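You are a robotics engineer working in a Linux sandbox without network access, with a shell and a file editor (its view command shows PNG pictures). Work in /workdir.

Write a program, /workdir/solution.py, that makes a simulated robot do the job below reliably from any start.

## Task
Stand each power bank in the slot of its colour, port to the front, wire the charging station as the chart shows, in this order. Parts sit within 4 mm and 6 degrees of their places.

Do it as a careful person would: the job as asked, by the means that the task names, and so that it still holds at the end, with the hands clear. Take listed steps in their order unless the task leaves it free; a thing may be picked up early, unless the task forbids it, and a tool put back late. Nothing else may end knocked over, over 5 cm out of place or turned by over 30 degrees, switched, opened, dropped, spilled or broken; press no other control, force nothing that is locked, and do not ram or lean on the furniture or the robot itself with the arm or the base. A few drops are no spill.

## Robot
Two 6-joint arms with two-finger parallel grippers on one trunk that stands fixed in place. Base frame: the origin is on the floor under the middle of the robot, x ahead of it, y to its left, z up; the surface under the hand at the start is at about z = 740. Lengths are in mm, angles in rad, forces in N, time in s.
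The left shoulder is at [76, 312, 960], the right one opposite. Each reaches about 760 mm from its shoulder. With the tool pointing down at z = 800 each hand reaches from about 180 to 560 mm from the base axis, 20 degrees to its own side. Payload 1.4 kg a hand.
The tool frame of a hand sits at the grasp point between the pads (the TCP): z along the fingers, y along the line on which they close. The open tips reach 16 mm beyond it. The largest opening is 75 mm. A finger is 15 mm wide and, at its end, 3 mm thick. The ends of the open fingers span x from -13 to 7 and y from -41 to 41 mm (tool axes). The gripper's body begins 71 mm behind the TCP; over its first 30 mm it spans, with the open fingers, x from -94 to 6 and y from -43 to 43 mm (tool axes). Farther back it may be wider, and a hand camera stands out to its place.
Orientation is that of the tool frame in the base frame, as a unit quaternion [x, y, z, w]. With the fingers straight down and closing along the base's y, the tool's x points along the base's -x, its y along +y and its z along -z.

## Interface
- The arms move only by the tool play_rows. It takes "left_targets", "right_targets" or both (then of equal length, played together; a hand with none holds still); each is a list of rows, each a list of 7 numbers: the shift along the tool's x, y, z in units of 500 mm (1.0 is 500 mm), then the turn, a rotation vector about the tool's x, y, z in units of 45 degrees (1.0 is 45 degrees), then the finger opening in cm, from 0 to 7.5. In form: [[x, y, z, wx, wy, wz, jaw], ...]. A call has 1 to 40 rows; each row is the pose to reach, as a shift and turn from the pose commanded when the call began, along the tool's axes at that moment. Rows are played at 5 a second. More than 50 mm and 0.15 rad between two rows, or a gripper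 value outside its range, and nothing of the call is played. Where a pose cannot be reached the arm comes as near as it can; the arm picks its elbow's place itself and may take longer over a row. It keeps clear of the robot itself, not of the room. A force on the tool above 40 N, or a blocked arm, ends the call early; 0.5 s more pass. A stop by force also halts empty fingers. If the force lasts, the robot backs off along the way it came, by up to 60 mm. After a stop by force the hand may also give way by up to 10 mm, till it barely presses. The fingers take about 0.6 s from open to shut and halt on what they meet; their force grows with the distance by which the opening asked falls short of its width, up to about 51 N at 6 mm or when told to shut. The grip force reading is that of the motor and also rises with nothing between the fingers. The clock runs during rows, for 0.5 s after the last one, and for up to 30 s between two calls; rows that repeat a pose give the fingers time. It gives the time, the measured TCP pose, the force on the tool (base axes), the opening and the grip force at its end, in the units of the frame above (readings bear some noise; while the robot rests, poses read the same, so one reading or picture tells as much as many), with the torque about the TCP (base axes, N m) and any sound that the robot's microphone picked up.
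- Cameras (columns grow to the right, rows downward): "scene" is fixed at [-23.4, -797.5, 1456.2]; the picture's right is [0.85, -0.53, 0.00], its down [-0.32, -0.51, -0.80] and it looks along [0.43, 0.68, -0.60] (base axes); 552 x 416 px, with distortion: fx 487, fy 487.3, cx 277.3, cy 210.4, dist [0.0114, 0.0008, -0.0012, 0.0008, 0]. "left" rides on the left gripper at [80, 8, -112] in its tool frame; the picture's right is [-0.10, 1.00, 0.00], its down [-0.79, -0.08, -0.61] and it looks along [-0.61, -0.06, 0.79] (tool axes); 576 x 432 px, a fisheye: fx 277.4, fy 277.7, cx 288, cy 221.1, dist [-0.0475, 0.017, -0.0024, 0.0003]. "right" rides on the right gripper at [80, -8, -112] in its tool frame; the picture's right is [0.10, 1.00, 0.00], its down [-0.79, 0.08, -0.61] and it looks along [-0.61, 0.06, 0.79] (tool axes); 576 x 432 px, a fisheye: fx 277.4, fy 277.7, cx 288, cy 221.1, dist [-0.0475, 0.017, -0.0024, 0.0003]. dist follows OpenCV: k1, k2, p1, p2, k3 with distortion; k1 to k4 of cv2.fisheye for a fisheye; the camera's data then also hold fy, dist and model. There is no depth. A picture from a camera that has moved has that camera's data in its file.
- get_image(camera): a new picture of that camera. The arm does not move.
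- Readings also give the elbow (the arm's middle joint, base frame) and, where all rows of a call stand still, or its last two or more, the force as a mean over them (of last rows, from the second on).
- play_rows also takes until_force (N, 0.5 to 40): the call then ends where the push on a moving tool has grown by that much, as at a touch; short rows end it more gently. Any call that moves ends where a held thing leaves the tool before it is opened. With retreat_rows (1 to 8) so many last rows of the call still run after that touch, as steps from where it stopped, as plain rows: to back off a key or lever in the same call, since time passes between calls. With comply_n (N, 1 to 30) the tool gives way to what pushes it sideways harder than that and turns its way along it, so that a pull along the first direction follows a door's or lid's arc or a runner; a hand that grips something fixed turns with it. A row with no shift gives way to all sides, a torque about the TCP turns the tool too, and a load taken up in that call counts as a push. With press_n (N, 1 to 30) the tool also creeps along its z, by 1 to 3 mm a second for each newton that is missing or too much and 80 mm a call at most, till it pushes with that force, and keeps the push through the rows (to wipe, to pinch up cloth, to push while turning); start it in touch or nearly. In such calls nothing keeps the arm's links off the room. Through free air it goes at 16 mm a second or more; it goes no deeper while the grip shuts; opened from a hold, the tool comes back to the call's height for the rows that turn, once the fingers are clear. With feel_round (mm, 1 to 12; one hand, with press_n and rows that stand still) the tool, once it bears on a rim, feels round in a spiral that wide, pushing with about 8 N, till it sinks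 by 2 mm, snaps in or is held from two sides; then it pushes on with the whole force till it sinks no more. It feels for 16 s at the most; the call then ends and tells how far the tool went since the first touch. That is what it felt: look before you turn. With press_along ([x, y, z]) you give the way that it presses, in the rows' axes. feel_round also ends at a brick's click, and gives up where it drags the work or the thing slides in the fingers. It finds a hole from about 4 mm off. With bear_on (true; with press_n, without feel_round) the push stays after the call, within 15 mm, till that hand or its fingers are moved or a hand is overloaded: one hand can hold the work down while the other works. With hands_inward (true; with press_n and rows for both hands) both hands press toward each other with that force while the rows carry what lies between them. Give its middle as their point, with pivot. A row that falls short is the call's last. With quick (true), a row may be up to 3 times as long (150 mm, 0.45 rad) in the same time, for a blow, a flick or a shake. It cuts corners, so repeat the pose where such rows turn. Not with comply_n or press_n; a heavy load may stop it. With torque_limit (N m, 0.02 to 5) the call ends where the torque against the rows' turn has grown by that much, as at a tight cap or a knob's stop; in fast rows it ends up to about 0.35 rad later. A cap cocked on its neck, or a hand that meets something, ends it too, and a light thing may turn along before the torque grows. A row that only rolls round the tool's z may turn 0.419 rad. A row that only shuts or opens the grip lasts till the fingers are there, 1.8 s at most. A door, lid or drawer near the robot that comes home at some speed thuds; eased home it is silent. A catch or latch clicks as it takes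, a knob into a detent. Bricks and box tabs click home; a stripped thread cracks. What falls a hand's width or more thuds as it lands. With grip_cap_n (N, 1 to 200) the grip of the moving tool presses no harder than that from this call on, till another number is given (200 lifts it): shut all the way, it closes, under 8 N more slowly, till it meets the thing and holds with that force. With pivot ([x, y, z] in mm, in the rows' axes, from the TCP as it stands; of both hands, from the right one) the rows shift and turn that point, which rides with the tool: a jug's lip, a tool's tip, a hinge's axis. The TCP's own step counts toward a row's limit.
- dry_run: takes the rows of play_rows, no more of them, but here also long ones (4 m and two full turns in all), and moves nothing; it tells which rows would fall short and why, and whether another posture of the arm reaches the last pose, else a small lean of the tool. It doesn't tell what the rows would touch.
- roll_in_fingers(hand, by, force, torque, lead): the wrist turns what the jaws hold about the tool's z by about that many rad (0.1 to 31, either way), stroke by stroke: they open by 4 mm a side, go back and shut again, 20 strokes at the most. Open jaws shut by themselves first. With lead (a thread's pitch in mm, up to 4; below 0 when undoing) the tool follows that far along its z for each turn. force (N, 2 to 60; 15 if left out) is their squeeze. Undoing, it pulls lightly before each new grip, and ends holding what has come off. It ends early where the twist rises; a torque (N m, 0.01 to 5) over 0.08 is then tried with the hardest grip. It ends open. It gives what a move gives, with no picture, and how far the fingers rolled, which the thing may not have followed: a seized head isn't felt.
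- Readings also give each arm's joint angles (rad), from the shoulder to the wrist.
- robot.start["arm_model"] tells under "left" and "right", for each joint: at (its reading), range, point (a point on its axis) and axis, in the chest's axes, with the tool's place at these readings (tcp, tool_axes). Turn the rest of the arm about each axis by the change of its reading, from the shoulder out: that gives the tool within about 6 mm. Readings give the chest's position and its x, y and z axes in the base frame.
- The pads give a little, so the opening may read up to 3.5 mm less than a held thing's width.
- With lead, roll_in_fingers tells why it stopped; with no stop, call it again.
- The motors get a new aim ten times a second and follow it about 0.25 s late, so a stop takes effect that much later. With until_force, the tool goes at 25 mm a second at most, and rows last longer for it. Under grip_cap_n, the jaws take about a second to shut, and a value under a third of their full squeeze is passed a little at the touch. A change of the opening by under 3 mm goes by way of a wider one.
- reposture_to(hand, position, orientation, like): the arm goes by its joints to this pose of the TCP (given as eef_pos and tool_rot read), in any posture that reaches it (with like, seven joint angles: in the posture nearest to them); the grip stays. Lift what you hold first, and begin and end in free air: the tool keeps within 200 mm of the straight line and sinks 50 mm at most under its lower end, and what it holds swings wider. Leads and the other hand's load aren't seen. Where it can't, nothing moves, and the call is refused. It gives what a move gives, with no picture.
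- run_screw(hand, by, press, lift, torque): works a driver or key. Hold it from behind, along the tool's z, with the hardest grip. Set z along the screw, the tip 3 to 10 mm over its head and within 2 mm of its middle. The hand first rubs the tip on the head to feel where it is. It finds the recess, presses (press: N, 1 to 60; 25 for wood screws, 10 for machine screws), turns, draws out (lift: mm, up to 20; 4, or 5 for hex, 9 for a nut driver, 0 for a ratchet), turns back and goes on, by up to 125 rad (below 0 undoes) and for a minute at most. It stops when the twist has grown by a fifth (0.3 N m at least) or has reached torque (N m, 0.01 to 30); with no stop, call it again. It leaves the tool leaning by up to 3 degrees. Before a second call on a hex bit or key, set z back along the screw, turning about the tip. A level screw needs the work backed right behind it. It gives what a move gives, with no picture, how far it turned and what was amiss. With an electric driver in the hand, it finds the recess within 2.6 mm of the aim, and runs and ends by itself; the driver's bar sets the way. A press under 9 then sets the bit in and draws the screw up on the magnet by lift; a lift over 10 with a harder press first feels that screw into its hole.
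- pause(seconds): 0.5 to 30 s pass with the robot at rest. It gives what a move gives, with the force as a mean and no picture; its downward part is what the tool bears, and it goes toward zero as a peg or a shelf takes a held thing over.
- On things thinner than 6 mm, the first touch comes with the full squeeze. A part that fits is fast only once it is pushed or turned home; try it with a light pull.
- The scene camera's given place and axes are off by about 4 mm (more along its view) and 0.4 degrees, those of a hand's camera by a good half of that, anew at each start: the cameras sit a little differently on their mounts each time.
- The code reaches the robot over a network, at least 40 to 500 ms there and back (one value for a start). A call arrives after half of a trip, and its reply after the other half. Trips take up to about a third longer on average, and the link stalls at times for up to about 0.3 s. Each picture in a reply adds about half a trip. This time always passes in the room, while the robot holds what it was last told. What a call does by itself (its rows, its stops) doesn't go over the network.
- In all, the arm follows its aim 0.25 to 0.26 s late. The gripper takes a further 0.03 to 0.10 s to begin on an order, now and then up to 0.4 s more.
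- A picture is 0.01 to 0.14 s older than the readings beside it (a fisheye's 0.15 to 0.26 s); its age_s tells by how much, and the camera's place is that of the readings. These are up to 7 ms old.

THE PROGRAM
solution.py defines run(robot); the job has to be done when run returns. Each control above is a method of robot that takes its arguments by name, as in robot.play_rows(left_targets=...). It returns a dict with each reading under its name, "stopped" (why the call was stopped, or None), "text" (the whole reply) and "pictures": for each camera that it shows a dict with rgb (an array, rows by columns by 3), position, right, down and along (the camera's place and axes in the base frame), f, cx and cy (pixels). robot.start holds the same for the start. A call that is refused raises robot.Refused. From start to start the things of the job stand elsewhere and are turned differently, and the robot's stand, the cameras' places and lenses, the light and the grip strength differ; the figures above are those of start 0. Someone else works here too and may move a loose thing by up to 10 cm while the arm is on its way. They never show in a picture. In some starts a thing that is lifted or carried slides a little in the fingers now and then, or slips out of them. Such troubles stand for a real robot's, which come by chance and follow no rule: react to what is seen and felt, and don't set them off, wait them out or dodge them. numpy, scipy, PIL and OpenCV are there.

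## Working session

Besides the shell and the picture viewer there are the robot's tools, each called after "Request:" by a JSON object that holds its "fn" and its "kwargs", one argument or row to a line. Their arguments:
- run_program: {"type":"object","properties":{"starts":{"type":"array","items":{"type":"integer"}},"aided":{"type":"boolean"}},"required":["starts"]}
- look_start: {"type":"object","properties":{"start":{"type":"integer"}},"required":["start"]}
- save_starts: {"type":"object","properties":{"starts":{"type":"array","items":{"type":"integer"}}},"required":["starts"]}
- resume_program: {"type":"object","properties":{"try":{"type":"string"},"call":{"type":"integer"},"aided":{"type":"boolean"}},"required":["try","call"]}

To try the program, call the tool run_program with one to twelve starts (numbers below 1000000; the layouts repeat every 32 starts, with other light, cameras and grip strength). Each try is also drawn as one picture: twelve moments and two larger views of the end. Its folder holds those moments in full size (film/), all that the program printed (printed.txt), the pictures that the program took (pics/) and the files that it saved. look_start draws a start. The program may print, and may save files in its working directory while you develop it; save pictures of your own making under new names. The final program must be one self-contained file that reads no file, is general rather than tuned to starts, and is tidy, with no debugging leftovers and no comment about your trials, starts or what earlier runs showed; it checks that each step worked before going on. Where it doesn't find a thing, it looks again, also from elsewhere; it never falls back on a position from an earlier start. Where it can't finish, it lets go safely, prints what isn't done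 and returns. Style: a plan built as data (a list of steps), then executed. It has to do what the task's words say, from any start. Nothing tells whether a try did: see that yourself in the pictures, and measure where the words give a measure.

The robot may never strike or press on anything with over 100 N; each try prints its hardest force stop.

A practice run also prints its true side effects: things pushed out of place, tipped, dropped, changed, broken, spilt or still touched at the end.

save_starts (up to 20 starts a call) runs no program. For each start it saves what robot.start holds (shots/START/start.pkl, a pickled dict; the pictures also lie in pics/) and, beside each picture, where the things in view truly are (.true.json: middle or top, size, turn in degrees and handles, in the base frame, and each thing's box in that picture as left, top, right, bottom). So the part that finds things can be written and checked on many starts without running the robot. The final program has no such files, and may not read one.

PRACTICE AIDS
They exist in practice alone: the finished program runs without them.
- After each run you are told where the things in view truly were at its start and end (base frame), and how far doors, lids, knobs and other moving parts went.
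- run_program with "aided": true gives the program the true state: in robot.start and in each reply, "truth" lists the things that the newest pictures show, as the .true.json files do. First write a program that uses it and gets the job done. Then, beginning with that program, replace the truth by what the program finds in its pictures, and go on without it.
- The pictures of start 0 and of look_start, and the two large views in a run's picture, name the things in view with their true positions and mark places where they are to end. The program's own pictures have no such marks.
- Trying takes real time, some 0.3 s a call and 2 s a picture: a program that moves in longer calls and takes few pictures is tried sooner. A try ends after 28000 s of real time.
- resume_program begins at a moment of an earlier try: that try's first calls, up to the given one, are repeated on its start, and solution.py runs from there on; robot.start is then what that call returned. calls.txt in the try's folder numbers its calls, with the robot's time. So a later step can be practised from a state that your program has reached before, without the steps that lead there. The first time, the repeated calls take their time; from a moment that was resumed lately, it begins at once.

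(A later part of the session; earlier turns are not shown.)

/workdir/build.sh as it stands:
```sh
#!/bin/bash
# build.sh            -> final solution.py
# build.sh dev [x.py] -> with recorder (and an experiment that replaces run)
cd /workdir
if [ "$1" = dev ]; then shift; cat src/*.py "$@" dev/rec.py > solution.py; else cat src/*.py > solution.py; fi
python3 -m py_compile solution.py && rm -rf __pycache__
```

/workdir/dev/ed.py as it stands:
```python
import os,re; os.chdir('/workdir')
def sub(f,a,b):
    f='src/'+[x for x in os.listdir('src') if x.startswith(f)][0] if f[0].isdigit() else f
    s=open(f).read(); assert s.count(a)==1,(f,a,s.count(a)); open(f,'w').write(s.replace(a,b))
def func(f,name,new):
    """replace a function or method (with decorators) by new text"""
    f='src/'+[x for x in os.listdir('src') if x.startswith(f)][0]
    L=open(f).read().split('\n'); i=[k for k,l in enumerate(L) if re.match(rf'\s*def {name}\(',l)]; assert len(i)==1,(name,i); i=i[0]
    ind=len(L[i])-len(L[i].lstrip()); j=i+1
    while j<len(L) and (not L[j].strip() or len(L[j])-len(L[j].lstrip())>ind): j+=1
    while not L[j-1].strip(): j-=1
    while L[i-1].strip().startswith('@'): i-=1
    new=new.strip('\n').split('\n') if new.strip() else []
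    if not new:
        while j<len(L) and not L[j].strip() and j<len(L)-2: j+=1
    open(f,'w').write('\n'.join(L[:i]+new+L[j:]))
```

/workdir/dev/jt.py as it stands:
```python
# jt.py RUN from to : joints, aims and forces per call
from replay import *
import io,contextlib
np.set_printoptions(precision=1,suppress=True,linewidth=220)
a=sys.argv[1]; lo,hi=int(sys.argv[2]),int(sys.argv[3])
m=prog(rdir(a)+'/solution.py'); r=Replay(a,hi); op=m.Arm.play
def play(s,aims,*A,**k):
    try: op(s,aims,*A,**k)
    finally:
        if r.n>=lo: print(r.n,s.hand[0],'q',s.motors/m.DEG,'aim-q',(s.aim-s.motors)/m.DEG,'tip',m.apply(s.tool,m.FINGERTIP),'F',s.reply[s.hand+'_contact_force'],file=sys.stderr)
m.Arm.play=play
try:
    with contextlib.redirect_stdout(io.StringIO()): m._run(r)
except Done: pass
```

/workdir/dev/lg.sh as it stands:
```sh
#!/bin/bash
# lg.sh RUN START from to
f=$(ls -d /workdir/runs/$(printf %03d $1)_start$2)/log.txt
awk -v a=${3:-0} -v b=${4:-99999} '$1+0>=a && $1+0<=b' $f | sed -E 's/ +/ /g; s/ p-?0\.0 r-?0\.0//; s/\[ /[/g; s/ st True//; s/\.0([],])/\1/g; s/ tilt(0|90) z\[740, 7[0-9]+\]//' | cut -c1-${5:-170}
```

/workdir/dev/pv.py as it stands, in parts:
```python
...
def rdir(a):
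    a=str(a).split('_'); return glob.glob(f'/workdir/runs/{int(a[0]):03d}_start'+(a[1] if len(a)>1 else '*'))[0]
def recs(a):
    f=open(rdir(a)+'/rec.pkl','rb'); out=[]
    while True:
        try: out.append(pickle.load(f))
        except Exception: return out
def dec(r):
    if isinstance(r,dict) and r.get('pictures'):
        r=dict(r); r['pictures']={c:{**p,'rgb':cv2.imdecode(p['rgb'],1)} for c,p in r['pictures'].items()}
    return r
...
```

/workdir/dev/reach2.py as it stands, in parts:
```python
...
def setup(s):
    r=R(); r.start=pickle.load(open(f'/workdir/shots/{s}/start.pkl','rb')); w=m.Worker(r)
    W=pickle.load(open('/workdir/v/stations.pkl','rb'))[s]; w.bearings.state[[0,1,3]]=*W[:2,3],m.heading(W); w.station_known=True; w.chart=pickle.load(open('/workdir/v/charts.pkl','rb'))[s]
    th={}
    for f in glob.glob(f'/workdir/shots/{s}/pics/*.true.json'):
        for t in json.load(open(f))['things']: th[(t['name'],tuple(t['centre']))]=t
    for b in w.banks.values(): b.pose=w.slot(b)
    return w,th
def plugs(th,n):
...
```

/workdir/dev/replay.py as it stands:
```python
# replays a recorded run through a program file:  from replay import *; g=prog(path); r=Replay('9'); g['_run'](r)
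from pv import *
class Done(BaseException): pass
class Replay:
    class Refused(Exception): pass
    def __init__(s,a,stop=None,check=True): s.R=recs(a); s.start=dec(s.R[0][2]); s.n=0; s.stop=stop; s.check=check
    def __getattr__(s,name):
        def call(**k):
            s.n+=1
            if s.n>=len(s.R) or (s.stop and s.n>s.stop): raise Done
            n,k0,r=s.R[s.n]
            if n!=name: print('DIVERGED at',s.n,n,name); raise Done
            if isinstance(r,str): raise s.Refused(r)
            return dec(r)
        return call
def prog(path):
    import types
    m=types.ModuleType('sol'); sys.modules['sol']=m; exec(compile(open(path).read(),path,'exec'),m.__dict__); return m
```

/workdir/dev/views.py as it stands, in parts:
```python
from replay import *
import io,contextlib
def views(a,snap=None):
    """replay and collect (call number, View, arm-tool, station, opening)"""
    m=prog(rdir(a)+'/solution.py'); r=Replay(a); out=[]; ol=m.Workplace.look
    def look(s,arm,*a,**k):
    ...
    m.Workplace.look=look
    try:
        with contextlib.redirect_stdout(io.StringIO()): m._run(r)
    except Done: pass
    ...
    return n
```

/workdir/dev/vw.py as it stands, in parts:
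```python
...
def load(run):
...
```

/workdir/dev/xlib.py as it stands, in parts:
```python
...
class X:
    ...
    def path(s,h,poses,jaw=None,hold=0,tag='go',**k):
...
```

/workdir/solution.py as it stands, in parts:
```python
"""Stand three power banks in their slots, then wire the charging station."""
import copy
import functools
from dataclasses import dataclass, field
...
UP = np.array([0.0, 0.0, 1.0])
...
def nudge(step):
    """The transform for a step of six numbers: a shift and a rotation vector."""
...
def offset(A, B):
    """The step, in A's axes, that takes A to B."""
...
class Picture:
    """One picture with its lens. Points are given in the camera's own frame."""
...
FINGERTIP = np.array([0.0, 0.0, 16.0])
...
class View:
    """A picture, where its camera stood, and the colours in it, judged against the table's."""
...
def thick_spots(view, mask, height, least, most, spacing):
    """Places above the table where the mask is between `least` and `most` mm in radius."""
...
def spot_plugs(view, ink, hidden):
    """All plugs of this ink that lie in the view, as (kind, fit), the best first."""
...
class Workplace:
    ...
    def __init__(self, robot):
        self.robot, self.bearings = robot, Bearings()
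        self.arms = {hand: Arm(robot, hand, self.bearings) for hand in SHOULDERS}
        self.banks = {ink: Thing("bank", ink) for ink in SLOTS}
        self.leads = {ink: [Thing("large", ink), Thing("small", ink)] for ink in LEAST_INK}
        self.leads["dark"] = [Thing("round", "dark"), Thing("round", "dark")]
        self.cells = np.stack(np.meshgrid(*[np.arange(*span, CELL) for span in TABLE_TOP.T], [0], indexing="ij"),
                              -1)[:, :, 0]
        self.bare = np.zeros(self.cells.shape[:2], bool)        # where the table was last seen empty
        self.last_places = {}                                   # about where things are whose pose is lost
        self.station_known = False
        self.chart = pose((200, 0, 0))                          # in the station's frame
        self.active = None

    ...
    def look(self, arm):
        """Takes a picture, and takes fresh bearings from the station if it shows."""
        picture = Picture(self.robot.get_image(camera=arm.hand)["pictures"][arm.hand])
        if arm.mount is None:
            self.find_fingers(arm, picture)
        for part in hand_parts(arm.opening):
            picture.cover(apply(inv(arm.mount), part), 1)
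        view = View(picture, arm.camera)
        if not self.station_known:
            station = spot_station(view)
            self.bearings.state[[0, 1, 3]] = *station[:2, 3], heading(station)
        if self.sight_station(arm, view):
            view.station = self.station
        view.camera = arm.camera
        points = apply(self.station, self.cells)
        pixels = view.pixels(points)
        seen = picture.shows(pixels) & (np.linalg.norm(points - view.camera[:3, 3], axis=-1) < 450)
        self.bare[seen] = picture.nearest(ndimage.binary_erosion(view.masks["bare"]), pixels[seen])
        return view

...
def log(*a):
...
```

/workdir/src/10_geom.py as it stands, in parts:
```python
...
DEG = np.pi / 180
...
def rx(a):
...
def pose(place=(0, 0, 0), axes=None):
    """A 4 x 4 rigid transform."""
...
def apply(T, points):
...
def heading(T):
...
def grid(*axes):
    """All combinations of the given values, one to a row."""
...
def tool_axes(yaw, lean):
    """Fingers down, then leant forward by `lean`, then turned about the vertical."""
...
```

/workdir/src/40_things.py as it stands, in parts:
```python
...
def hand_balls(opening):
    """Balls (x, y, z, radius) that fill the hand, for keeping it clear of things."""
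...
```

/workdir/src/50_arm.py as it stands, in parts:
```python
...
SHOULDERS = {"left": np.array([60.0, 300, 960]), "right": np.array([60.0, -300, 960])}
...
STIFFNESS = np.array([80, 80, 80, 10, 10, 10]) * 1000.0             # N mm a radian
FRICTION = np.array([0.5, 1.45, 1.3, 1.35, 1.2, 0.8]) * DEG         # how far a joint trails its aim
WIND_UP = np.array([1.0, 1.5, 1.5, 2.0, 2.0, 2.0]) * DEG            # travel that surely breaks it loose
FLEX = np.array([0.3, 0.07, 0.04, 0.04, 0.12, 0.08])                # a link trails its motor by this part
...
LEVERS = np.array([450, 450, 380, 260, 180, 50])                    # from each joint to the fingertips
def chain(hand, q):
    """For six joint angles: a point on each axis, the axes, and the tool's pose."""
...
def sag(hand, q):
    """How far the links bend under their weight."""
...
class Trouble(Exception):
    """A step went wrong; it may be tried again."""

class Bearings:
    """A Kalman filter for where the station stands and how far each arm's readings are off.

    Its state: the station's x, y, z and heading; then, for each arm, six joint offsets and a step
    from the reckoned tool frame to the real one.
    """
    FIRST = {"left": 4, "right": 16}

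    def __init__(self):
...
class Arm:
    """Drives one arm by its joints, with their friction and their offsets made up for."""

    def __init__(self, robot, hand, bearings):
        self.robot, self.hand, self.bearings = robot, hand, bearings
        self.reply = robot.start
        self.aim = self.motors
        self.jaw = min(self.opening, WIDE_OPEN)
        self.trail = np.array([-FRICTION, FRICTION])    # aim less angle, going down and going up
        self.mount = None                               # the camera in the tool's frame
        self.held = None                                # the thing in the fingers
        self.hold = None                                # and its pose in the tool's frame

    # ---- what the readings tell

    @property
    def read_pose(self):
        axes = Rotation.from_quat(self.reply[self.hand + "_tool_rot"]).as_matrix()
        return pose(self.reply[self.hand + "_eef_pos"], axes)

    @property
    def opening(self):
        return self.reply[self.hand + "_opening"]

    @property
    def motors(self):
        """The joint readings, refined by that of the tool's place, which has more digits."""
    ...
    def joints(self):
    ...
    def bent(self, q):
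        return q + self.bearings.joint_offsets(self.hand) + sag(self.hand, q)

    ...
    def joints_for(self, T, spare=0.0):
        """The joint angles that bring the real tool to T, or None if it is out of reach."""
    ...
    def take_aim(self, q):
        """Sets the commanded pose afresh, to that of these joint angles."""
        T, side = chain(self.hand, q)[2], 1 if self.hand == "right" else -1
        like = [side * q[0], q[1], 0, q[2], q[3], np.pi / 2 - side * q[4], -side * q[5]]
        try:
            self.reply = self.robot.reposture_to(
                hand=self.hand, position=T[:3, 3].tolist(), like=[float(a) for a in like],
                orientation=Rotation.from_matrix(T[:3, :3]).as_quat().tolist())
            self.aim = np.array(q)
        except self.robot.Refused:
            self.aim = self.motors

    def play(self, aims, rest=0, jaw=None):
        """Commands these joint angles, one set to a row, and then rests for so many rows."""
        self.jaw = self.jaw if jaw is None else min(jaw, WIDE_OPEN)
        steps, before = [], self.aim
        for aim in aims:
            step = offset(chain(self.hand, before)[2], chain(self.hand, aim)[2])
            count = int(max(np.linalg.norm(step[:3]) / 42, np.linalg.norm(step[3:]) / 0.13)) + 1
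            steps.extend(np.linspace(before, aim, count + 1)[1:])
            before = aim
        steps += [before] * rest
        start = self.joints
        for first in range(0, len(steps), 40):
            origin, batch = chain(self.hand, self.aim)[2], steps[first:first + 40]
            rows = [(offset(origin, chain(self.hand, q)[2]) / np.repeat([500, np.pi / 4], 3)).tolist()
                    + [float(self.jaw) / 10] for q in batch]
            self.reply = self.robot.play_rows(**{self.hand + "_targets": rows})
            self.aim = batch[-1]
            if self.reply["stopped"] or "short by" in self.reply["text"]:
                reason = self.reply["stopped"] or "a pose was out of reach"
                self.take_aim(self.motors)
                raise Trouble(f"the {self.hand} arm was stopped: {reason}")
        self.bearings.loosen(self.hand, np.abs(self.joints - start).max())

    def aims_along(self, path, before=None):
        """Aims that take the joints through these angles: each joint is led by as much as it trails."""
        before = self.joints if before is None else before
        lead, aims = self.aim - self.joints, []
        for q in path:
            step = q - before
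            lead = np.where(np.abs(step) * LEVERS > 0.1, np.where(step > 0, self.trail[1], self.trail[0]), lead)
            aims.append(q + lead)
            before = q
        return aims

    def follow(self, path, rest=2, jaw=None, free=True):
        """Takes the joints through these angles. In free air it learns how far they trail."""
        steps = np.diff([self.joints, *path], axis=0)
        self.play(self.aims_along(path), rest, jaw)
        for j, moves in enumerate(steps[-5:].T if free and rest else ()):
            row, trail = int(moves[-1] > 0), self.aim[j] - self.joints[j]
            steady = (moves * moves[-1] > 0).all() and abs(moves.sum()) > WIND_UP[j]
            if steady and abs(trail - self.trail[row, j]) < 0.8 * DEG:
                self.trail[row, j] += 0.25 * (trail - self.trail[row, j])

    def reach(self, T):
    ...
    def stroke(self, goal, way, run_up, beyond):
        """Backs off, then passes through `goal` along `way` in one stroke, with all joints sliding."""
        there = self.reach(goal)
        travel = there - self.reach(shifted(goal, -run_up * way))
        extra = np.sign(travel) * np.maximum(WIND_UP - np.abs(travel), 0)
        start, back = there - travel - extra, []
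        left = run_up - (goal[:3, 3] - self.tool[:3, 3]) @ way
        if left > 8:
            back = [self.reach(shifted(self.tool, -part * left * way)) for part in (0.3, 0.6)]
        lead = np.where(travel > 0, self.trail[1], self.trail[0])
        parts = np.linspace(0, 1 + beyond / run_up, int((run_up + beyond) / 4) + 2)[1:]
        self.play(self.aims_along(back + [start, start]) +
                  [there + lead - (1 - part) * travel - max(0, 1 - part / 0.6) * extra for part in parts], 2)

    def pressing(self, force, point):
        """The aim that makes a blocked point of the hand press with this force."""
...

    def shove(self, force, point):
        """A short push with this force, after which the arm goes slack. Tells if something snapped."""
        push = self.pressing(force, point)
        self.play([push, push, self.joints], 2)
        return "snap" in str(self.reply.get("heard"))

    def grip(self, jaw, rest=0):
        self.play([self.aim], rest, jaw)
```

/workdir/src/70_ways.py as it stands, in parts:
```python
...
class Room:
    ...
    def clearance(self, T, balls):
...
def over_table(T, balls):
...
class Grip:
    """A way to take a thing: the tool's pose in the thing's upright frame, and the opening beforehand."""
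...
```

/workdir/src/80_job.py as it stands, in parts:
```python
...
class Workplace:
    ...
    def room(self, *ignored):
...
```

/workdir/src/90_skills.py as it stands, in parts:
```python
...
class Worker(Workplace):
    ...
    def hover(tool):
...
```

```bash
cd /workdir/dev; bash lg.sh 16 2 212 240 140; bash lg.sh 16 2 378 410 140; python3 pv.py 16_2 3 0.75 - 220 222 229 237 385 394
```

```text
 214 440 see_held True fit 0.89/17 change [1.45 -0.05 0.29 -0.02 -1.02 0.01] open 14.8
 215 443 stroke miss [1.34 -1.05 -1.25] F [-6.2, 2.3, 1.3]
 215 443 TOUCH large hub 3 [1.25 -1.29 -1.71]
 216 446 HEARD snap
 216 446 AFTER True [9.59 0.09 -1.1 ]
 216 446 release blue large plug [-11.4 0.1 30.8] h-0.0 p-0.3 r0.1
 220 451 see_seated hub 3 True fit 0.94/40 [-0.35 0.02 -0.07 -0.11 -0.02 0.01] | true large [446, 110, 772] h0 tilt90 z[767, 777]
 220 451 === connect blue
 222 453 look_at [369. 125. 740.] (300, 0) left
 222 453 found blue small plug [334.3 50.2 744.5] h-85.3 298 | true small [335, 38, 745] h-88 tilt93 z[739, 751]
 224 458 see_again True [334.2 47. 744.5] h-86.3 fit 0.96/36 | true small [335, 38, 745] h-88 tilt93 z[739, 751]
 224 458 close_on left blue small plug [334.2 47. 743.3] yaw-86 lean-33 roll0 open 27
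 225 462 stroke miss [-0.26 3.01 1.12] F [-0.8, 4.4, 11.1]
 227 465 holding 11.5 hold [2.1 0. -1.1] h0.0 p32.9 r-0.0
 227 465 carry 239
 229 470 see_held True fit 0.85/8 change [1.33 0. 0.41 0. -1.17 0. ] open 11.9
 229 470 see_port blue bank False [] | true power [509, 263, 774] h0 tilt0 z[746, 802]
 232 475 stroke miss [3.05 -0.18 -1.49] F [-6.7, -0.9, 3.8]
 232 475 TOUCH small blue bank [3.04 -0.46 -1.9 ]
 233 479 HEARD snap
 233 479 AFTER True [8.35 0.94 0.64]
 233 479 release blue small plug [-10. 153.7 34.8] h-0.1 p-0.1 r0.0
 237 483 see_seated blue bank False fit 0.22/8 [-0.36 -0.24 0. 0.02 0.03 -0.07] | true small [445, 263, 774] h-1 tilt91 z[769, 779]
 239 488 look_at [436. 281. 774.] (210, 0) left
 239 488 see_seated blue bank False fit 0.53/26 [-0.76 0.19 -0. 0.02 0. -0.12] | true small [445, 263, 774] h-1 tilt91 z[769, 779]
 379 788 see_held True fit 0.83/13 change [1.21 -0.05 0.38 -0. -1.14 0.02] open 14.8
 380 791 stroke miss [2.95 0.51 -1.38] F [-6.3, 1.7, 2.9]
 380 791 TOUCH large hub 1 [2.96 0.34 -1.89]
 381 794 HEARD snap
 381 794 AFTER True [10.8 -0.12 -1.71]
 381 794 release red large plug [-10.2 75.8 30.2] h0.1 p-0.3 r-0.2
 385 798 see_seated hub 1 True fit 0.92/38 [0.27 0.06 -0.13 -0.16 0.08 -0.22] | true large [447, 186, 772] h0 tilt90 z[767, 777]
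 385 798 === connect red
 387 801 look_at [362. 201. 740.] (300, 0) left
 387 801 found red small plug [312. 131. 744.5] h-112.1 290 | true small [318, 119, 744] h-115
 389 806 see_again True [311.3 127.1 744.5] h-112.5 fit 0.94/33 | true small [318, 119, 744] h-115
 389 806 close_on left red small plug [311.3 127.1 743.3] yaw-112 lean-33 roll0 open 27
 390 810 stroke miss [-1. 0.27 2.14] F [0.7, 3.3, 9.1]
 392 812 holding 11.9 hold [-0.5 0. -0.4] h-0.0 p33.0 r-0.0
 392 812 carry 256
 394 819 see_held True fit 0.85/8 change [0.75 -0.04 0.19 -0.01 -0.8 0.01] open 11.9
 394 819 see_port red bank False [] | true power [510, 358, 774] h0 tilt0 z[746, 802]
 397 825 stroke miss [2.75 0.54 -1.51] F [-6.8, 1.3, 2.9]
 397 825 TOUCH small red bank [2.77 0.45 -1.81]
 398 828 HEARD snap
 398 828 AFTER True [8.76 -0.01 1.29]
 398 828 release red small plug [-9.5 248. 35.3] h-0.2 p-0.5 r-0.0
 402 832 see_seated red bank False fit 0.48/19 [-1.11 0.35 -0.05 0.04 0.06 -0.21] | true small [447, 359, 774] h0 tilt91 z[769, 779]
 404 838 look_at [431. 376. 774.] (210, 0) left
 404 838 see_seated red bank True fit 0.61/28 [0.63 0.87 0.01 0.08 -0. -0.25] | true small [447, 359, 774] h0 tilt91 z[769, 779]
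 406 844 cpu 24
```

View /workdir/v/a.png

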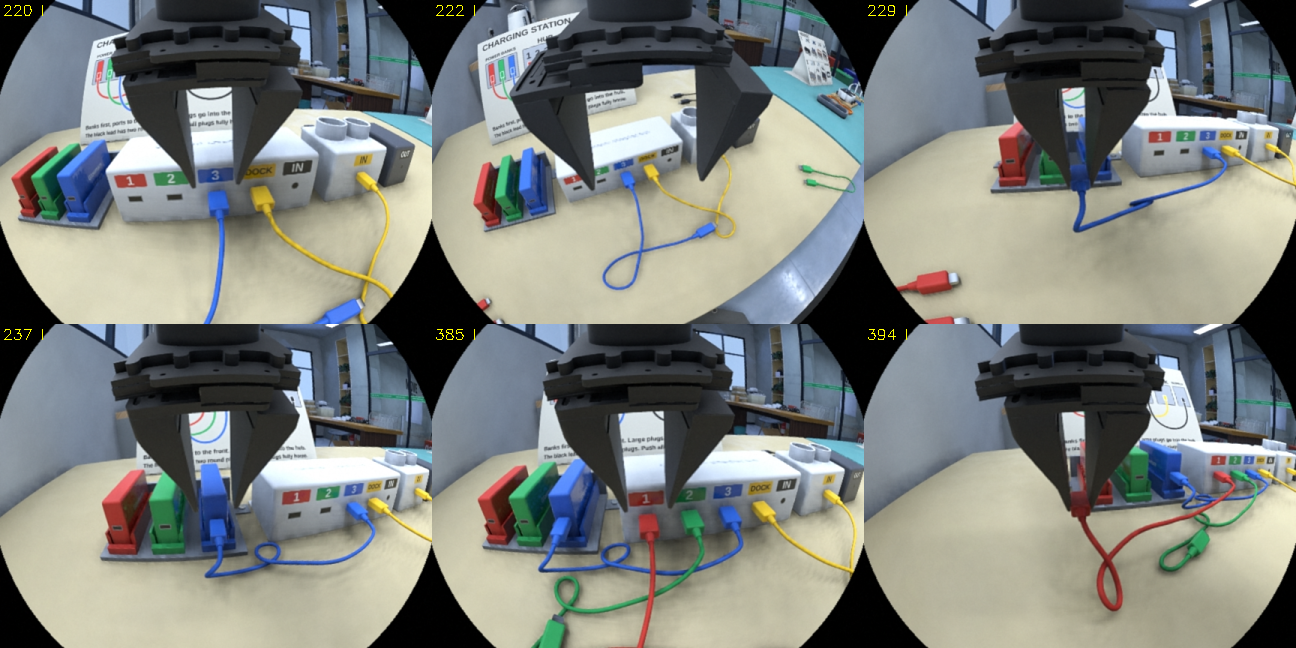

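```bash
cd /workdir/dev; bash lg.sh 16 2 122 160 170; python3 pv.py 16_2 4 0.55 - 122-154
```

```text
 124 243 look_at [658. -129. 746.] (230, 0) right st False
 126 248 look_at [325. -10. 740.] (300, 0) right
 129 256 look_at [328. 350. 740.] (300, 0) left
 132 262 look_at [324. -190. 740.] (300, 0) right
 134 267 look_at [303. -494. 746.] (230, 0) right st False
 134 267 found black round plug [450.1 -489.2 745.5] h-172.4 318 | true large [334, -247, 744] h51
 136 270 see_again False [450.1 -489.2 745.5] h-172.4 fit 0.59/23 st False | true large [334, -247, 744] h51
 136 270 TROUBLE in take : the black round plug is gone
 136 270 recover
 136 270 === connect dark
 138 273 look_at [303. -494. 746.] (230, 0) right st False
 138 273 found black round plug [458.7 -486.5 745.5] h-170.5 326 | true large [334, -247, 744] h51
 140 277 see_again False [458.7 -486.5 745.5] h-170.5 fit 0.01/0 st False | true large [334, -247, 744] h51
 140 277 TROUBLE in take : the black round plug is gone
 140 277 recover
 140 277 === connect dark
 142 280 look_at [303. -494. 746.] (230, 0) right st False
 144 283 look_at [303. -494. 746.] (300, 40) right
 146 286 look_at [354. -358. 740.] (300, 0) right
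 148 291 look_at [524. -351. 740.] (300, 0) right
 150 294 look_at [677. -98. 746.] (230, 0) right
 150 294 found black round plug [677.8 -97.7 745.5] h90.0 236 | true large [419, -96, 744] h109
 150 294 found black round plug [717.6 -94.9 745.5] h89.5 270 | true large [419, -96, 744] h109
 152 298 see_again True [680.9 -96.1 745.5] h93.3 fit 0.97/39 st False | true large [419, -96, 744] h109
 154 300 see_again True [678.3 -97. 745.5] h93.9 fit 0.97/39 st False | true large [419, -96, 744] h109
 154 300 close_on right black round plug [678.3 -97. 745.5] yaw63 lean-41 roll-13 open 34
 155 304 stroke miss [2.24 -1.39 4.11] F [-8.8, -2.5, 1.9]
 156 307 stroke miss [4.15 -0.5 6.12] F [-10.7, -2.9, 2.3]
 157 311 stroke miss [5.45 -1.68 8.03] F [-10.1, -3.2, 3.3]
 158 313 TROUBLE in close_on : the fingers don't get round the black round plug
 158 313 recover
 158 313 === connect yellow
 160 318 look_at [424. -80. 745.] (230, 0) right
 160 318 found yellow small plug [386.4 -93.9 744.5] h111.2 209 | true small [381, -110, 744] h109
 160 318 found yellow large plug [423.9 -79.4 744.5] h111.6 225 | true large [419, -96, 744] h109
```

View /workdir/v/a.png

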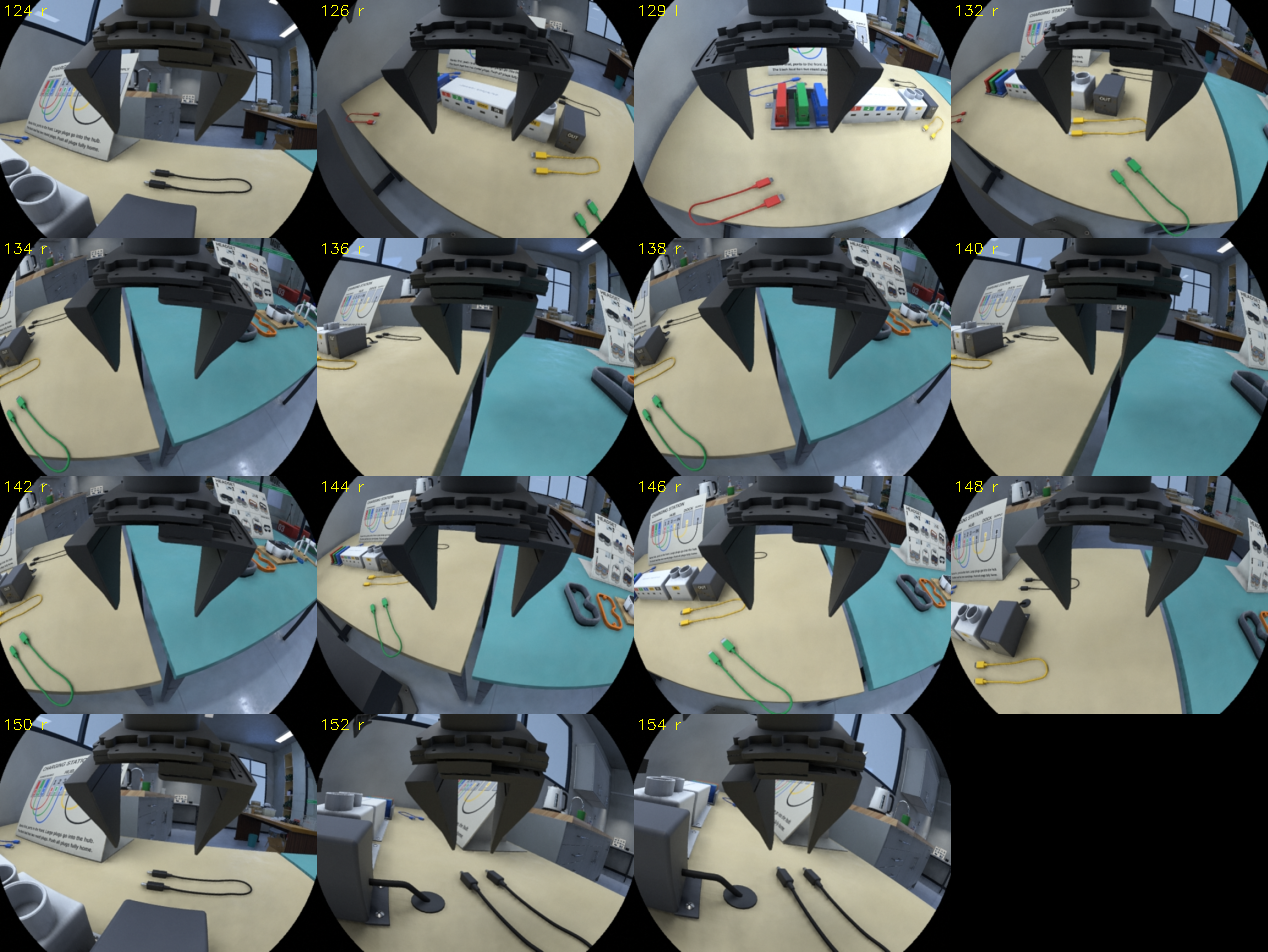

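```bash
cd /workdir
cd dev; cat > t6.py <<'E'
from views import *
import pickle
if __name__=='__main__':
    for a in sys.argv[1:]:
        V=views(a)
        out={}
        for n,v in V.items():
            out[n]=dict(camera=v.camera,tool=v.tool,W=v.W,opening=v.opening,hold=v.hold,hand=v.hand,clear=np.packbits(v.picture.clear),st=v.station is not None)
        pickle.dump(out,open(f'/workdir/v/views_{a}.pkl','wb'))
E
time (python3 t6.py 16_0 16_2 & python3 t6.py 16_8 16_13; wait); ls -la ../v/views_*
```

```text
-rw-r--r-- 1 agent agent 2409288 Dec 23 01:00 ../v/views_16_0.pkl
-rw-r--r-- 1 agent agent 4626139 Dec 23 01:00 ../v/views_16_13.pkl
-rw-r--r-- 1 agent agent 2725419 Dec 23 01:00 ../v/views_16_8.pkl
real	0m59.893s
user	1m18.544s
sys	0m6.601s
```

```bash
cd /workdir/dev; python3 t6.py 16_2; cat > cv.py <<'E'
# cached views: for n,v,truth in cviews(m,'16_2'): ...
from replay import *
import os
def cviews(m,a,only=None):
    R=recs(a); f=rdir(a)+'/views.pkl'
    if os.path.exists(f):
        D={}; F=open(f,'rb')
        while True:
            try: n,d=pickle.load(F); D[n]=d
            except Exception: break
    else: D=pickle.load(open(f'/workdir/v/views_{a}.pkl','rb'))
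    for n,d in D.items():
        if only and not (only(n,d) if callable(only) else n in only): continue
        r=dec(R[n][2]); p=m.Picture(r['pictures'][d['hand']]); p.clear=np.unpackbits(d['clear'])[:p.clear.size].reshape(p.clear.shape)
        v=m.View(p,d['camera']); v.__dict__.update({k:x for k,x in d.items() if k!='clear'}); v.n=n; v.truth=r.get('truth') or []
        yield v
E
python3 - <<'E'
from cv import *
m=prog('/workdir/solution.py'); np.set_printoptions(precision=1,suppress=True,linewidth=200)
print(open('../runs/016_start2/log.txt').readline())
for v in cviews(m,'16_2',[124,150]):
    h=np.zeros(v.picture.clear.shape,bool)
    print([(k,f.pose[:3,3],round(f.share,2),round(f.found)) for k,f in m.spot_plugs(v,'dark',h)])
    print(np.array(m.thick_spots(v,v.masks['dark'],5,3.6,13,14)))
    cv2.imwrite(f'../v/m{v.n}.png',np.c_[v.masks['dark'][::-1,::-1]*255])
E
```

```text
  15    32 station [449.5 110.2 739.9] h-0.6 p-0.0 r0.0 chart [261.   90.    0.1] h0.7 p-0.0 r0.0

[]
[[ 852.  -114.7  745. ]
 [1667.  -609.7  745. ]
 [1752.  -923.   745. ]
 [ 580.  -170.7  745. ]
 [ 545.2   79.2  745. ]
 [2150.6 -745.1  745. ]
 [ 583.4 -151.6  745. ]
 [1000.  -287.1  745. ]
 [ 513.9  -49.5  745. ]
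 [ 686.9  439.   745. ]
 [ 628.3 -144.4  745. ]
 [ 589.3 -122.8  745. ]
 [ 655.5 -137.2  745. ]
 [ 835.3 -143.1  745. ]
 [ 708.9  418.7  745. ]]
[('round', array([680.5, -97.2, 743.7]), np.float64(0.96), 43), ('round', array([720.5, -94.4, 743.9]), np.float64(0.96), 44)]
[[ 614.2 -107.8  745. ]
 [ 621.  -158.1  745. ]
 [ 619.4  -85.4  745. ]
 [1003.1  -62.6  745. ]
 [ 678.5  -98.5  745. ]
 [ 753.3  775.7  745. ]
 [ 718.2  -96.2  745. ]
 [ 842.1  775.2  745. ]
 [ 529.2  -17.5  745. ]][ WARN:0@0.484] global loadsave.cpp:1063 imwrite_ Unsupported depth image for selected encoder is fallbacked to CV_8U.
```

```bash
cd /workdir/dev; cat > reach3.py <<'E'
from reach2 import *
import functools
def grips(size):
    G=[]
    for back, skew, lean, roll, gap in m.grid([0, 1], [0, -15, 15, -30, 30,-45,45,-55,55], [33, 28, 40, 20, 0, -20, -35, 45],[0, -8, 8, -15, 15], [14, 8]):
        axes = m.rx(roll * DEG) @ m.tool_axes((180 * back + skew) * DEG, lean * DEG)
        s=abs(skew)*DEG
        opening = (gap + size[1] + 12*np.sin(s))/np.cos(s)
        low=-m.apply(m.pose(axes=axes),m.grid([-5.3,6],[-opening/2-3,opening/2+3],[0]))[:,2].min()
        tip = np.array([0.0, 0.0, low - size[2] / 2])
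        cost = abs(skew) / 8 + (roll / 8) ** 2 + abs(lean - 33) / 20 + (14 - gap) / 4
        g=m.Grip(m.pose(tip - axes @ m.FINGERTIP, axes), opening, cost); g.d=(int(back),int(skew),int(lean),int(roll),int(gap),round(opening),round(low,1)); G.append(g)
    return sorted(G,key=lambda g:g.cost)
for s in range(32):
  for n in('blue','black'):
    w,th=setup(s); p=w.leads['dark' if n=='black' else n][0]; Ps,bot=plugs(th,n); out=''
    G=grips(p.size)
    for T in sorted(Ps,key=lambda T:T[0,3]):
        p.pose=T; room=w.room(p); arm=w.arms['left' if n=='blue' else 'right']; res='NONE'
        for g in G:
            tool=T@g.tool
            if arm.joints_for(tool,1.5*DEG) is None or arm.joints_for(w.hover(tool)) is None: continue
            b=m.hand_balls(g.opening); gap=min(room.clearance(tool,b),room.clearance(w.hover(tool),b))
            if gap>2 and m.over_table(tool,b[b[:,3]>0])>8: res=f'{g.d} gap{gap:.0f}'; break
        out+=f' | {T[:2,3]} h{m.heading(T)/DEG:.0f} {res}'
    if 'NONE' in out or ', 0, 33, 0' not in out: print(s,n,out)
E
python3 reach3.py
```

```text
0 black  | [ 549. -442.] h113 (1, 0, 20, 0, 14, 25, np.float64(2.1)) gap6 | [ 586. -426.] h113 (1, 0, 20, 0, 14, 25, np.float64(2.1)) gap7
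1 blue  | [624. 332.] h-78 (0, 0, 33, 8, 14, 30, np.float64(5.7)) gap29 | [662. 341.] h-78 (0, 15, 40, 8, 14, 34, np.float64(6.7)) gap45
2 blue  | [643. 300.] h-69 (0, 0, 28, 8, 14, 30, np.float64(5.3)) gap5 | [680. 316.] h-69 (0, 15, 33, 8, 14, 34, np.float64(6.1)) gap28
2 black  | [ 673. -125.] h91 (0, -30, 40, -8, 14, 36, np.float64(6.7)) gap24 | [ 713. -124.] h91 (0, -30, 40, -15, 14, 36, np.float64(9.0)) gap35
3 blue  | [616. 300.] h-119 (1, 0, 20, 8, 14, 30, np.float64(4.5)) gap12 | [652. 282.] h-119 (1, 0, 28, 8, 14, 30, np.float64(5.3)) gap3
3 black  | [ 565. -374.] h105 (1, 0, 20, 0, 14, 25, np.float64(2.1)) gap6 | [ 603. -364.] h105 (1, 0, 20, -8, 14, 25, np.float64(4.2)) gap7
4 blue  | [650. 211.] h-108 NONE | [688. 200.] h-107 (0, 45, 40, 8, 14, 54, np.float64(7.2)) gap2
4 black  | [ 685. -347.] h63 NONE | [ 721. -365.] h64 (0, -45, 45, 0, 14, 47, np.float64(4.2)) gap18
5 blue  | [523. 280.] h-129 NONE | [554. 255.] h-129 NONE
6 blue  | [648. 192.] h-87 (0, 30, 45, -8, 14, 42, np.float64(6.8)) gap3 | [688. 195.] h-87 (0, 45, 40, 0, 14, 54, np.float64(3.9)) gap4
7 blue  | [716. 207.] h-83 (0, 45, 45, 0, 14, 54, np.float64(4.2)) gap19 | [755. 212.] h-83 NONE
8 blue  | [678. 109.] h-68 (0, 0, 45, 8, 14, 30, np.float64(6.7)) gap35 | [714. 125.] h-68 (0, 30, 40, 8, 14, 42, np.float64(7.0)) gap19
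9 black  | [ 592. -363.] h87 (0, 0, 33, -8, 14, 25, np.float64(5.4)) gap60 | [ 632. -365.] h87 (0, -15, 33, -8, 14, 29, np.float64(5.8)) gap55
10 blue  | [701. 340.] h-85 (0, 45, 40, 8, 14, 54, np.float64(7.2)) gap45 | [740. 345.] h-85 NONE
10 black  | [ 582. -270.] h94 (0, 0, 20, 0, 14, 25, np.float64(2.1)) gap19 | [ 621. -267.] h94 (0, 0, 20, -8, 14, 25, np.float64(4.2)) gap20
11 black  | [ 619. -314.] h74 (0, 0, 33, -8, 14, 25, np.float64(5.4)) gap48 | [ 658. -325.] h74 (0, -15, 33, -8, 14, 29, np.float64(5.8)) gap61
12 blue  | [642. 263.] h-66 (0, 0, 40, 0, 14, 30, np.float64(3.9)) gap53 | [679. 280.] h-66 (0, 0, 45, 8, 14, 30, np.float64(6.7)) gap71
12 black  | [ 655. -347.] h115 (1, 0, 45, 0, 14, 25, np.float64(4.2)) gap12 | [ 691. -330.] h115 (1, 15, 45, 0, 14, 29, np.float64(4.2)) gap17
13 blue  | [704. 375.] h-80 (0, 45, 40, 8, 14, 54, np.float64(7.2)) gap35 | [743. 383.] h-80 NONE
13 black  | [ 723. -272.] h103 (0, -55, 33, -15, 14, 61, np.float64(9.2)) gap29 | [ 762. -263.] h103 NONE
14 black  | [ 612. -368.] h111 (1, 0, 20, -8, 14, 25, np.float64(4.2)) gap7 | [ 649. -354.] h111 (1, 0, 33, -8, 14, 25, np.float64(5.4)) gap10
15 blue  | [639. 242.] h-101 (1, -15, 20, 8, 14, 34, np.float64(4.9)) gap9 | [679. 236.] h-101 (1, -15, 33, 15, 14, 34, np.float64(8.5)) gap11
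15 black  | [ 658. -379.] h66 (0, -15, 45, 0, 14, 29, np.float64(4.2)) gap47 | [ 694. -395.] h66 (0, -30, 40, -8, 14, 36, np.float64(6.7)) gap56
16 blue  | [667. 407.] h-87 (0, 45, 45, 0, 14, 54, np.float64(4.2)) gap7 | [707. 410.] h-87 (0, 55, 40, 8, 14, 69, np.float64(7.4)) gap10
16 black  | [ 727. -189.] h86 (0, -30, 40, -15, 14, 36, np.float64(9.0)) gap25 | [ 767. -192.] h86 NONE
17 blue  | [597. 408.] h-75 (0, 0, 33, 8, 14, 30, np.float64(5.7)) gap43 | [635. 419.] h-75 (0, 15, 33, 8, 14, 34, np.float64(6.1)) gap56
17 black  | [ 632. -307.] h72 (0, 0, 33, -8, 14, 25, np.float64(5.4)) gap60 | [ 670. -319.] h72 (0, -15, 33, -8, 14, 29, np.float64(5.8)) gap72
18 blue  | [644. 277.] h-100 (1, -15, 20, 8, 14, 34, np.float64(4.9)) gap3 | [684. 272.] h-100 (0, 45, 33, 8, 14, 54, np.float64(6.7)) gap5
18 black  | [ 699. -301.] h96 (0, -45, 40, -8, 14, 47, np.float64(6.9)) gap9 | [ 738. -297.] h96 NONE
19 blue  | [662. 240.] h-73 (0, 0, 40, 8, 14, 30, np.float64(6.3)) gap28 | [700. 253.] h-73 (0, 15, 45, 8, 14, 34, np.float64(7.1)) gap37
19 black  | [ 695. -396.] h80 (0, -45, 40, -8, 14, 47, np.float64(6.9)) gap51 | [ 735. -403.] h80 NONE
20 black  | [ 662. -222.] h115 (1, 0, 33, -15, 14, 25, np.float64(7.2)) gap5 | [ 698. -205.] h115 (1, 15, 33, -15, 14, 29, np.float64(7.9)) gap6
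21 blue  | [654. 404.] h-89 (1, -15, 33, 8, 14, 34, np.float64(6.1)) gap8 | [694. 404.] h-90 (0, 45, 33, 15, 8, 46, np.float64(8.8)) gap2
21 black  | [ 602. -227.] h104 (0, 0, 20, -8, 14, 25, np.float64(4.2)) gap42 | [ 641. -217.] h104 (1, 0, 33, -15, 14, 25, np.float64(7.2)) gap5
22 blue  | [662. 227.] h-90 (0, 15, 40, 8, 14, 34, np.float64(6.7)) gap73 | [702. 227.] h-90 (0, 45, 45, 0, 14, 54, np.float64(4.2)) gap77
23 blue  | [635. 259.] h-103 (1, -15, 20, 8, 14, 34, np.float64(4.9)) gap8 | [674. 251.] h-103 (1, -15, 20, 15, 14, 34, np.float64(7.4)) gap4
23 black  | [ 720. -355.] h81 (0, -45, 40, -8, 14, 47, np.float64(6.9)) gap9 | [ 759. -361.] h81 NONE
24 blue  | [681. 287.] h-73 (0, 15, 40, 8, 14, 34, np.float64(6.7)) gap40 | [719. 299.] h-73 (0, 45, 45, 0, 14, 54, np.float64(4.2)) gap34
25 blue  | [650. 226.] h-65 NONE | [686. 244.] h-65 (0, 0, 45, 8, 14, 30, np.float64(6.7)) gap30
25 black  | [ 617. -425.] h121 (1, 0, 20, -8, 14, 25, np.float64(4.2)) gap7 | [ 652. -404.] h121 (1, 0, 20, -15, 14, 25, np.float64(6.0)) gap7
26 blue  | [587. 283.] h-112 (1, 0, 20, 0, 14, 30, np.float64(2.1)) gap10 | [625. 270.] h-112 (1, 0, 20, 8, 14, 30, np.float64(4.5)) gap12
26 black  | [ 626. -361.] h67 (0, 0, 33, -8, 14, 25, np.float64(5.4)) gap21 | [ 663. -377.] h67 (0, -15, 33, -8, 14, 29, np.float64(5.8)) gap34
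27 blue  | [598. 411.] h-114 (1, 0, 20, 0, 14, 30, np.float64(2.1)) gap10 | [635. 396.] h-114 (1, 0, 20, 8, 14, 30, np.float64(4.5)) gap14
27 black  | [ 599. -309.] h124 (1, 0, 20, 0, 14, 25, np.float64(2.1)) gap6 | [ 632. -287.] h124 (1, 0, 20, -8, 14, 25, np.float64(4.2)) gap7
28 blue  | [700. 234.] h-117 (1, -15, 33, 15, 14, 34, np.float64(8.5)) gap5 | [736. 217.] h-117 NONE
28 black  | [ 619. -367.] h87 (1, 0, 33, -8, 14, 25, np.float64(5.4)) gap23 | [ 659. -369.] h87 (0, -30, 33, -8, 14, 36, np.float64(6.1)) gap67
29 blue  | [668. 298.] h-94 (0, 30, 40, 8, 14, 42, np.float64(7.0)) gap41 | [707. 297.] h-94 (0, 45, 40, 8, 14, 54, np.float64(7.2)) gap48
29 black  | [ 691. -400.] h83 (0, -45, 40, -8, 14, 47, np.float64(6.9)) gap53 | [ 731. -405.] h83 NONE
30 blue  | [722. 310.] h-91 (0, 55, 40, 8, 14, 69, np.float64(7.4)) gap27 | [762. 311.] h-91 NONE
31 blue  | [634. 313.] h-79 (0, 0, 33, 8, 14, 30, np.float64(5.7)) gap41 | [673. 322.] h-79 (0, 15, 45, 8, 14, 34, np.float64(7.1)) gap61
31 black  | [ 647. -306.] h58 (0, 0, 40, 0, 14, 25, np.float64(3.9)) gap26 | [ 681. -327.] h58 (0, 0, 40, -8, 14, 25, np.float64(6.0)) gap52
```

```bash
cd /workdir; cp -r src v/src016; python3 - <<'E'
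import sys; sys.path.insert(0,'dev')
from ed import *
sub('00','import functools\n','import functools\nimport re\n')
# ---- arm
sub('50','''FRICTION = np.array([0.5, 1.45, 1.3, 1.35, 1.2, 0.8]) * DEG         # how far a joint trails its aim
''','''FRICTION = np.array([0.45, 0.47, 0.65, 1.15, 1.1, 0.75]) * DEG      # how far a joint trails its aim
LOAD_FRICTION = np.array([0, 0.135, 0.11, 0.5, 0, 0]) * DEG / 1000  # and how much more for a N mm of load
''')
func('50','sag','''
def loads(hand, q):
    """The torques that the arm's weight puts on its joints."""
    points, axes, tool = chain(hand, q)
    weights = np.array([14, 10, 4.4, 9.8])
    middles = np.r_[(points[1:4] + points[2:5]) / 2, [apply(tool, [-40, 0, -110])]]
    torques = np.zeros(6)
    for j in (1, 2, 3):
        torques[j] = weights[j - 1:] @ (middles[j - 1:] - points[j]) @ [axes[j, 1], -axes[j, 0], 0]
    return torques
''')
sub('50','''class Bearings:''','''class Link:
    """The robot, with its latest readings and the sounds that it has heard."""

    def __init__(self, robot):
        self.robot, self.reply, self.sounds, self.arms = robot, robot.start, set(), []

    def call(self, control, **arguments):
        reply = getattr(self.robot, control)(**arguments)
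        self.sounds |= set(re.findall("[a-z]+", str(reply.get("heard"))))
        if control != "get_image":
            self.reply = reply
        return reply

    def heard(self, sound):
        """Tells if this sound has come since it was last asked for."""
        came = sound in self.sounds
        self.sounds.discard(sound)
        return came


class Bearings:''')
sub('50','''    def __init__(self, robot, hand, bearings):
        self.robot, self.hand, self.bearings = robot, hand, bearings
        self.reply = robot.start
''','''    def __init__(self, link, hand, bearings):
        self.link, self.hand, self.bearings = link, hand, bearings
        link.arms.append(self)
''')
sub('50','''        self.trail = np.array([-FRICTION, FRICTION])    # aim less angle, going down and going up
''','''        self.learnt = np.zeros((2, 6))                  # more of a lead for each joint, going down and up
''')
s=open('src/50_arm.py').read()
s=s.replace('self.reply[self.hand + "','self.reading("').replace('reading("_','reading("')
import re
s=re.sub(r'self\.reading\("([a-z_ ]+)"\]',r'self.reading("\1")',s)
s=s.replace('sag(self.hand, q)','SAG * loads(self.hand, q)')
open('src/50_arm.py','w').write(s)
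sub('50','''    # ---- what the readings tell

''','''    # ---- what the readings tell

    def reading(self, name):
        return self.link.reply[f"{self.hand}_{name}"]

''')
sub('50','''            self.reply = self.robot.reposture_to(
                hand=self.hand, position=T[:3, 3].tolist(), like=[float(a) for a in like],
                orientation=Rotation.from_matrix(T[:3, :3]).as_quat().tolist())
            self.aim = np.array(q)
        except self.robot.Refused:''','''            self.link.call("reposture_to", hand=self.hand, position=T[:3, 3].tolist(),
                           orientation=Rotation.from_matrix(T[:3, :3]).as_quat().tolist(),
                           like=[float(a) for a in like])
            self.aim = np.array(q)
        except self.link.robot.Refused:''')
sub('50','''            self.reply = self.robot.play_rows(**{self.hand + "_targets": rows})
            self.aim = batch[-1]
            if self.reply["stopped"] or "short by" in self.reply["text"]:
                reason = self.reply["stopped"] or "a pose was out of reach"
                self.take_aim(self.motors)
                raise Trouble(f"the {self.hand} arm was stopped: {reason}")''','''            reply = self.link.call("play_rows", **{self.hand + "_targets": rows})
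            self.aim = batch[-1]
            if reply["stopped"] or "short by" in reply["text"]:
                for arm in self.link.arms:              # a stop resets the commanded poses of both
                    arm.take_aim(arm.motors)
                raise Trouble(reply["stopped"] or f"the {self.hand} arm fell short")''')
func('50','aims_along','''
    def lead(self, q, steps):
        """How far the aims must lead the joints at these angles, for them to move the way of `steps`."""
        friction = FRICTION + LOAD_FRICTION * np.abs(loads(self.hand, q))
        return np.where(steps > 0, self.learnt[1] + friction, self.learnt[0] - friction)

    def aims_along(self, path):
        """Aims that take the joints through these angles: each joint is led by as much as it trails."""
        before, lead, aims = self.joints, self.aim - self.joints, []
        for q in path:
            lead = np.where(np.abs(q - before) * LEVERS > 0.1, self.lead(q, q - before), lead)
            aims.append(q + lead)
            before = q
        return aims
''')
func('50','follow','''
    def follow(self, path, rest=2, jaw=None, free=True):
        """Takes the joints through these angles. In free air it learns how far they trail."""
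        steps = np.diff([self.joints, *path], axis=0)[-5:]
        self.play(self.aims_along(path), rest, jaw)
        surprise = self.aim - self.joints - self.lead(self.joints, steps[-1])
        steady = (steps * steps[-1] > 0).all(0) & (np.abs(steps.sum(0)) > WIND_UP) & (np.abs(surprise) < 0.8 * DEG)
        if free and rest:
            self.learnt[(steps[-1] > 0).astype(int), range(6)] += 0.25 * surprise * steady
''')
func('50','slide','''
    def line_to(self, goal, step):
        """The joint angles along a straight line to this pose."""
        start = self.tool
        whole = offset(start, goal)
        count = int(max(np.linalg.norm(whole[:3]), 250 * np.linalg.norm(whole[3:])) / step) + 1
        return [self.reach(start @ nudge(whole * (i + 1) / count)) for i in range(count)]

    def slide(self, goal, step=10.0, **options):
        self.follow(self.line_to(goal, step), **options)
''')
sub('50','lead = np.where(travel > 0, self.trail[1], self.trail[0])','lead = self.lead(there, travel)')
func('50','shove','''
    def shove(self, force, point):
        """A short push with this force, after which the arm goes slack."""
        push = self.pressing(force, point)
        with contextlib.suppress(Trouble):              # a hard push may count as a blocked arm
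            self.play([push, push, self.joints], 2)

    def rub(self, goal, force):
        """Slides to a pose while the fingertips press down with this force."""
        extra = self.pressing(-force * UP, apply(self.tool, FINGERTIP)) - self.joints
        self.play([aim + extra for aim in self.aims_along(self.line_to(goal, 7))], 1)
''')
sub('00','import copy\n','import contextlib\nimport copy\n')
sub('80','''        self.robot, self.bearings = robot, Bearings()
        self.arms = {hand: Arm(robot, hand, self.bearings) for hand in SHOULDERS}''','''        self.link, self.bearings = Link(robot), Bearings()
        self.arms = {hand: Arm(self.link, hand, self.bearings) for hand in SHOULDERS}''')
sub('80','self.robot.get_image(camera=arm.hand)','self.link.call("get_image", camera=arm.hand)')
E
grep -n "reply\|trail" src/*.py; ./build.sh; python3 - <<'E'
import sys; sys.path.insert(0,'/workdir/dev')
from replay import *
m=prog('/workdir/solution.py'); o=prog('/workdir/runs/016_start2/solution.py')
q=np.radians([20,50,70,30,20,10])
print(m.SAG*m.loads('left',q),o.sag('left',q),m.loads('left',q))
E
```

```text
src/50_arm.py:9:FRICTION = np.array([0.45, 0.47, 0.65, 1.15, 1.1, 0.75]) * DEG      # how far a joint trails its aim
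src/50_arm.py:12:FLEX = np.array([0.3, 0.07, 0.04, 0.04, 0.12, 0.08])                # a link trails its motor by this part
src/50_arm.py:80:        self.robot, self.reply, self.sounds, self.arms = robot, robot.start, set(), []
src/50_arm.py:83:        reply = getattr(self.robot, control)(**arguments)
src/50_arm.py:84:        self.sounds |= set(re.findall("[a-z]+", str(reply.get("heard"))))
src/50_arm.py:86:            self.reply = reply
src/50_arm.py:87:        return reply
src/50_arm.py:166:        return self.link.reply[f"{self.hand}_{name}"]
src/50_arm.py:245:            reply = self.link.call("play_rows", **{self.hand + "_targets": rows})
src/50_arm.py:247:            if reply["stopped"] or "short by" in reply["text"]:
src/50_arm.py:250:                raise Trouble(reply["stopped"] or f"the {self.hand} arm fell short")
src/50_arm.py:259:        """Aims that take the joints through these angles: each joint is led by as much as it trails."""
src/50_arm.py:268:        """Takes the joints through these angles. In free air it learns how far they trail."""
src/90_skills.py:327:        if "snap" in str(arm.reply.get("heard")):
[0.   0.01 0.02 0.   0.   0.  ] [0.   0.01 0.02 0.   0.   0.  ] [    0.   11630.5   5320.75   670.96     0.       0.  ]
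```

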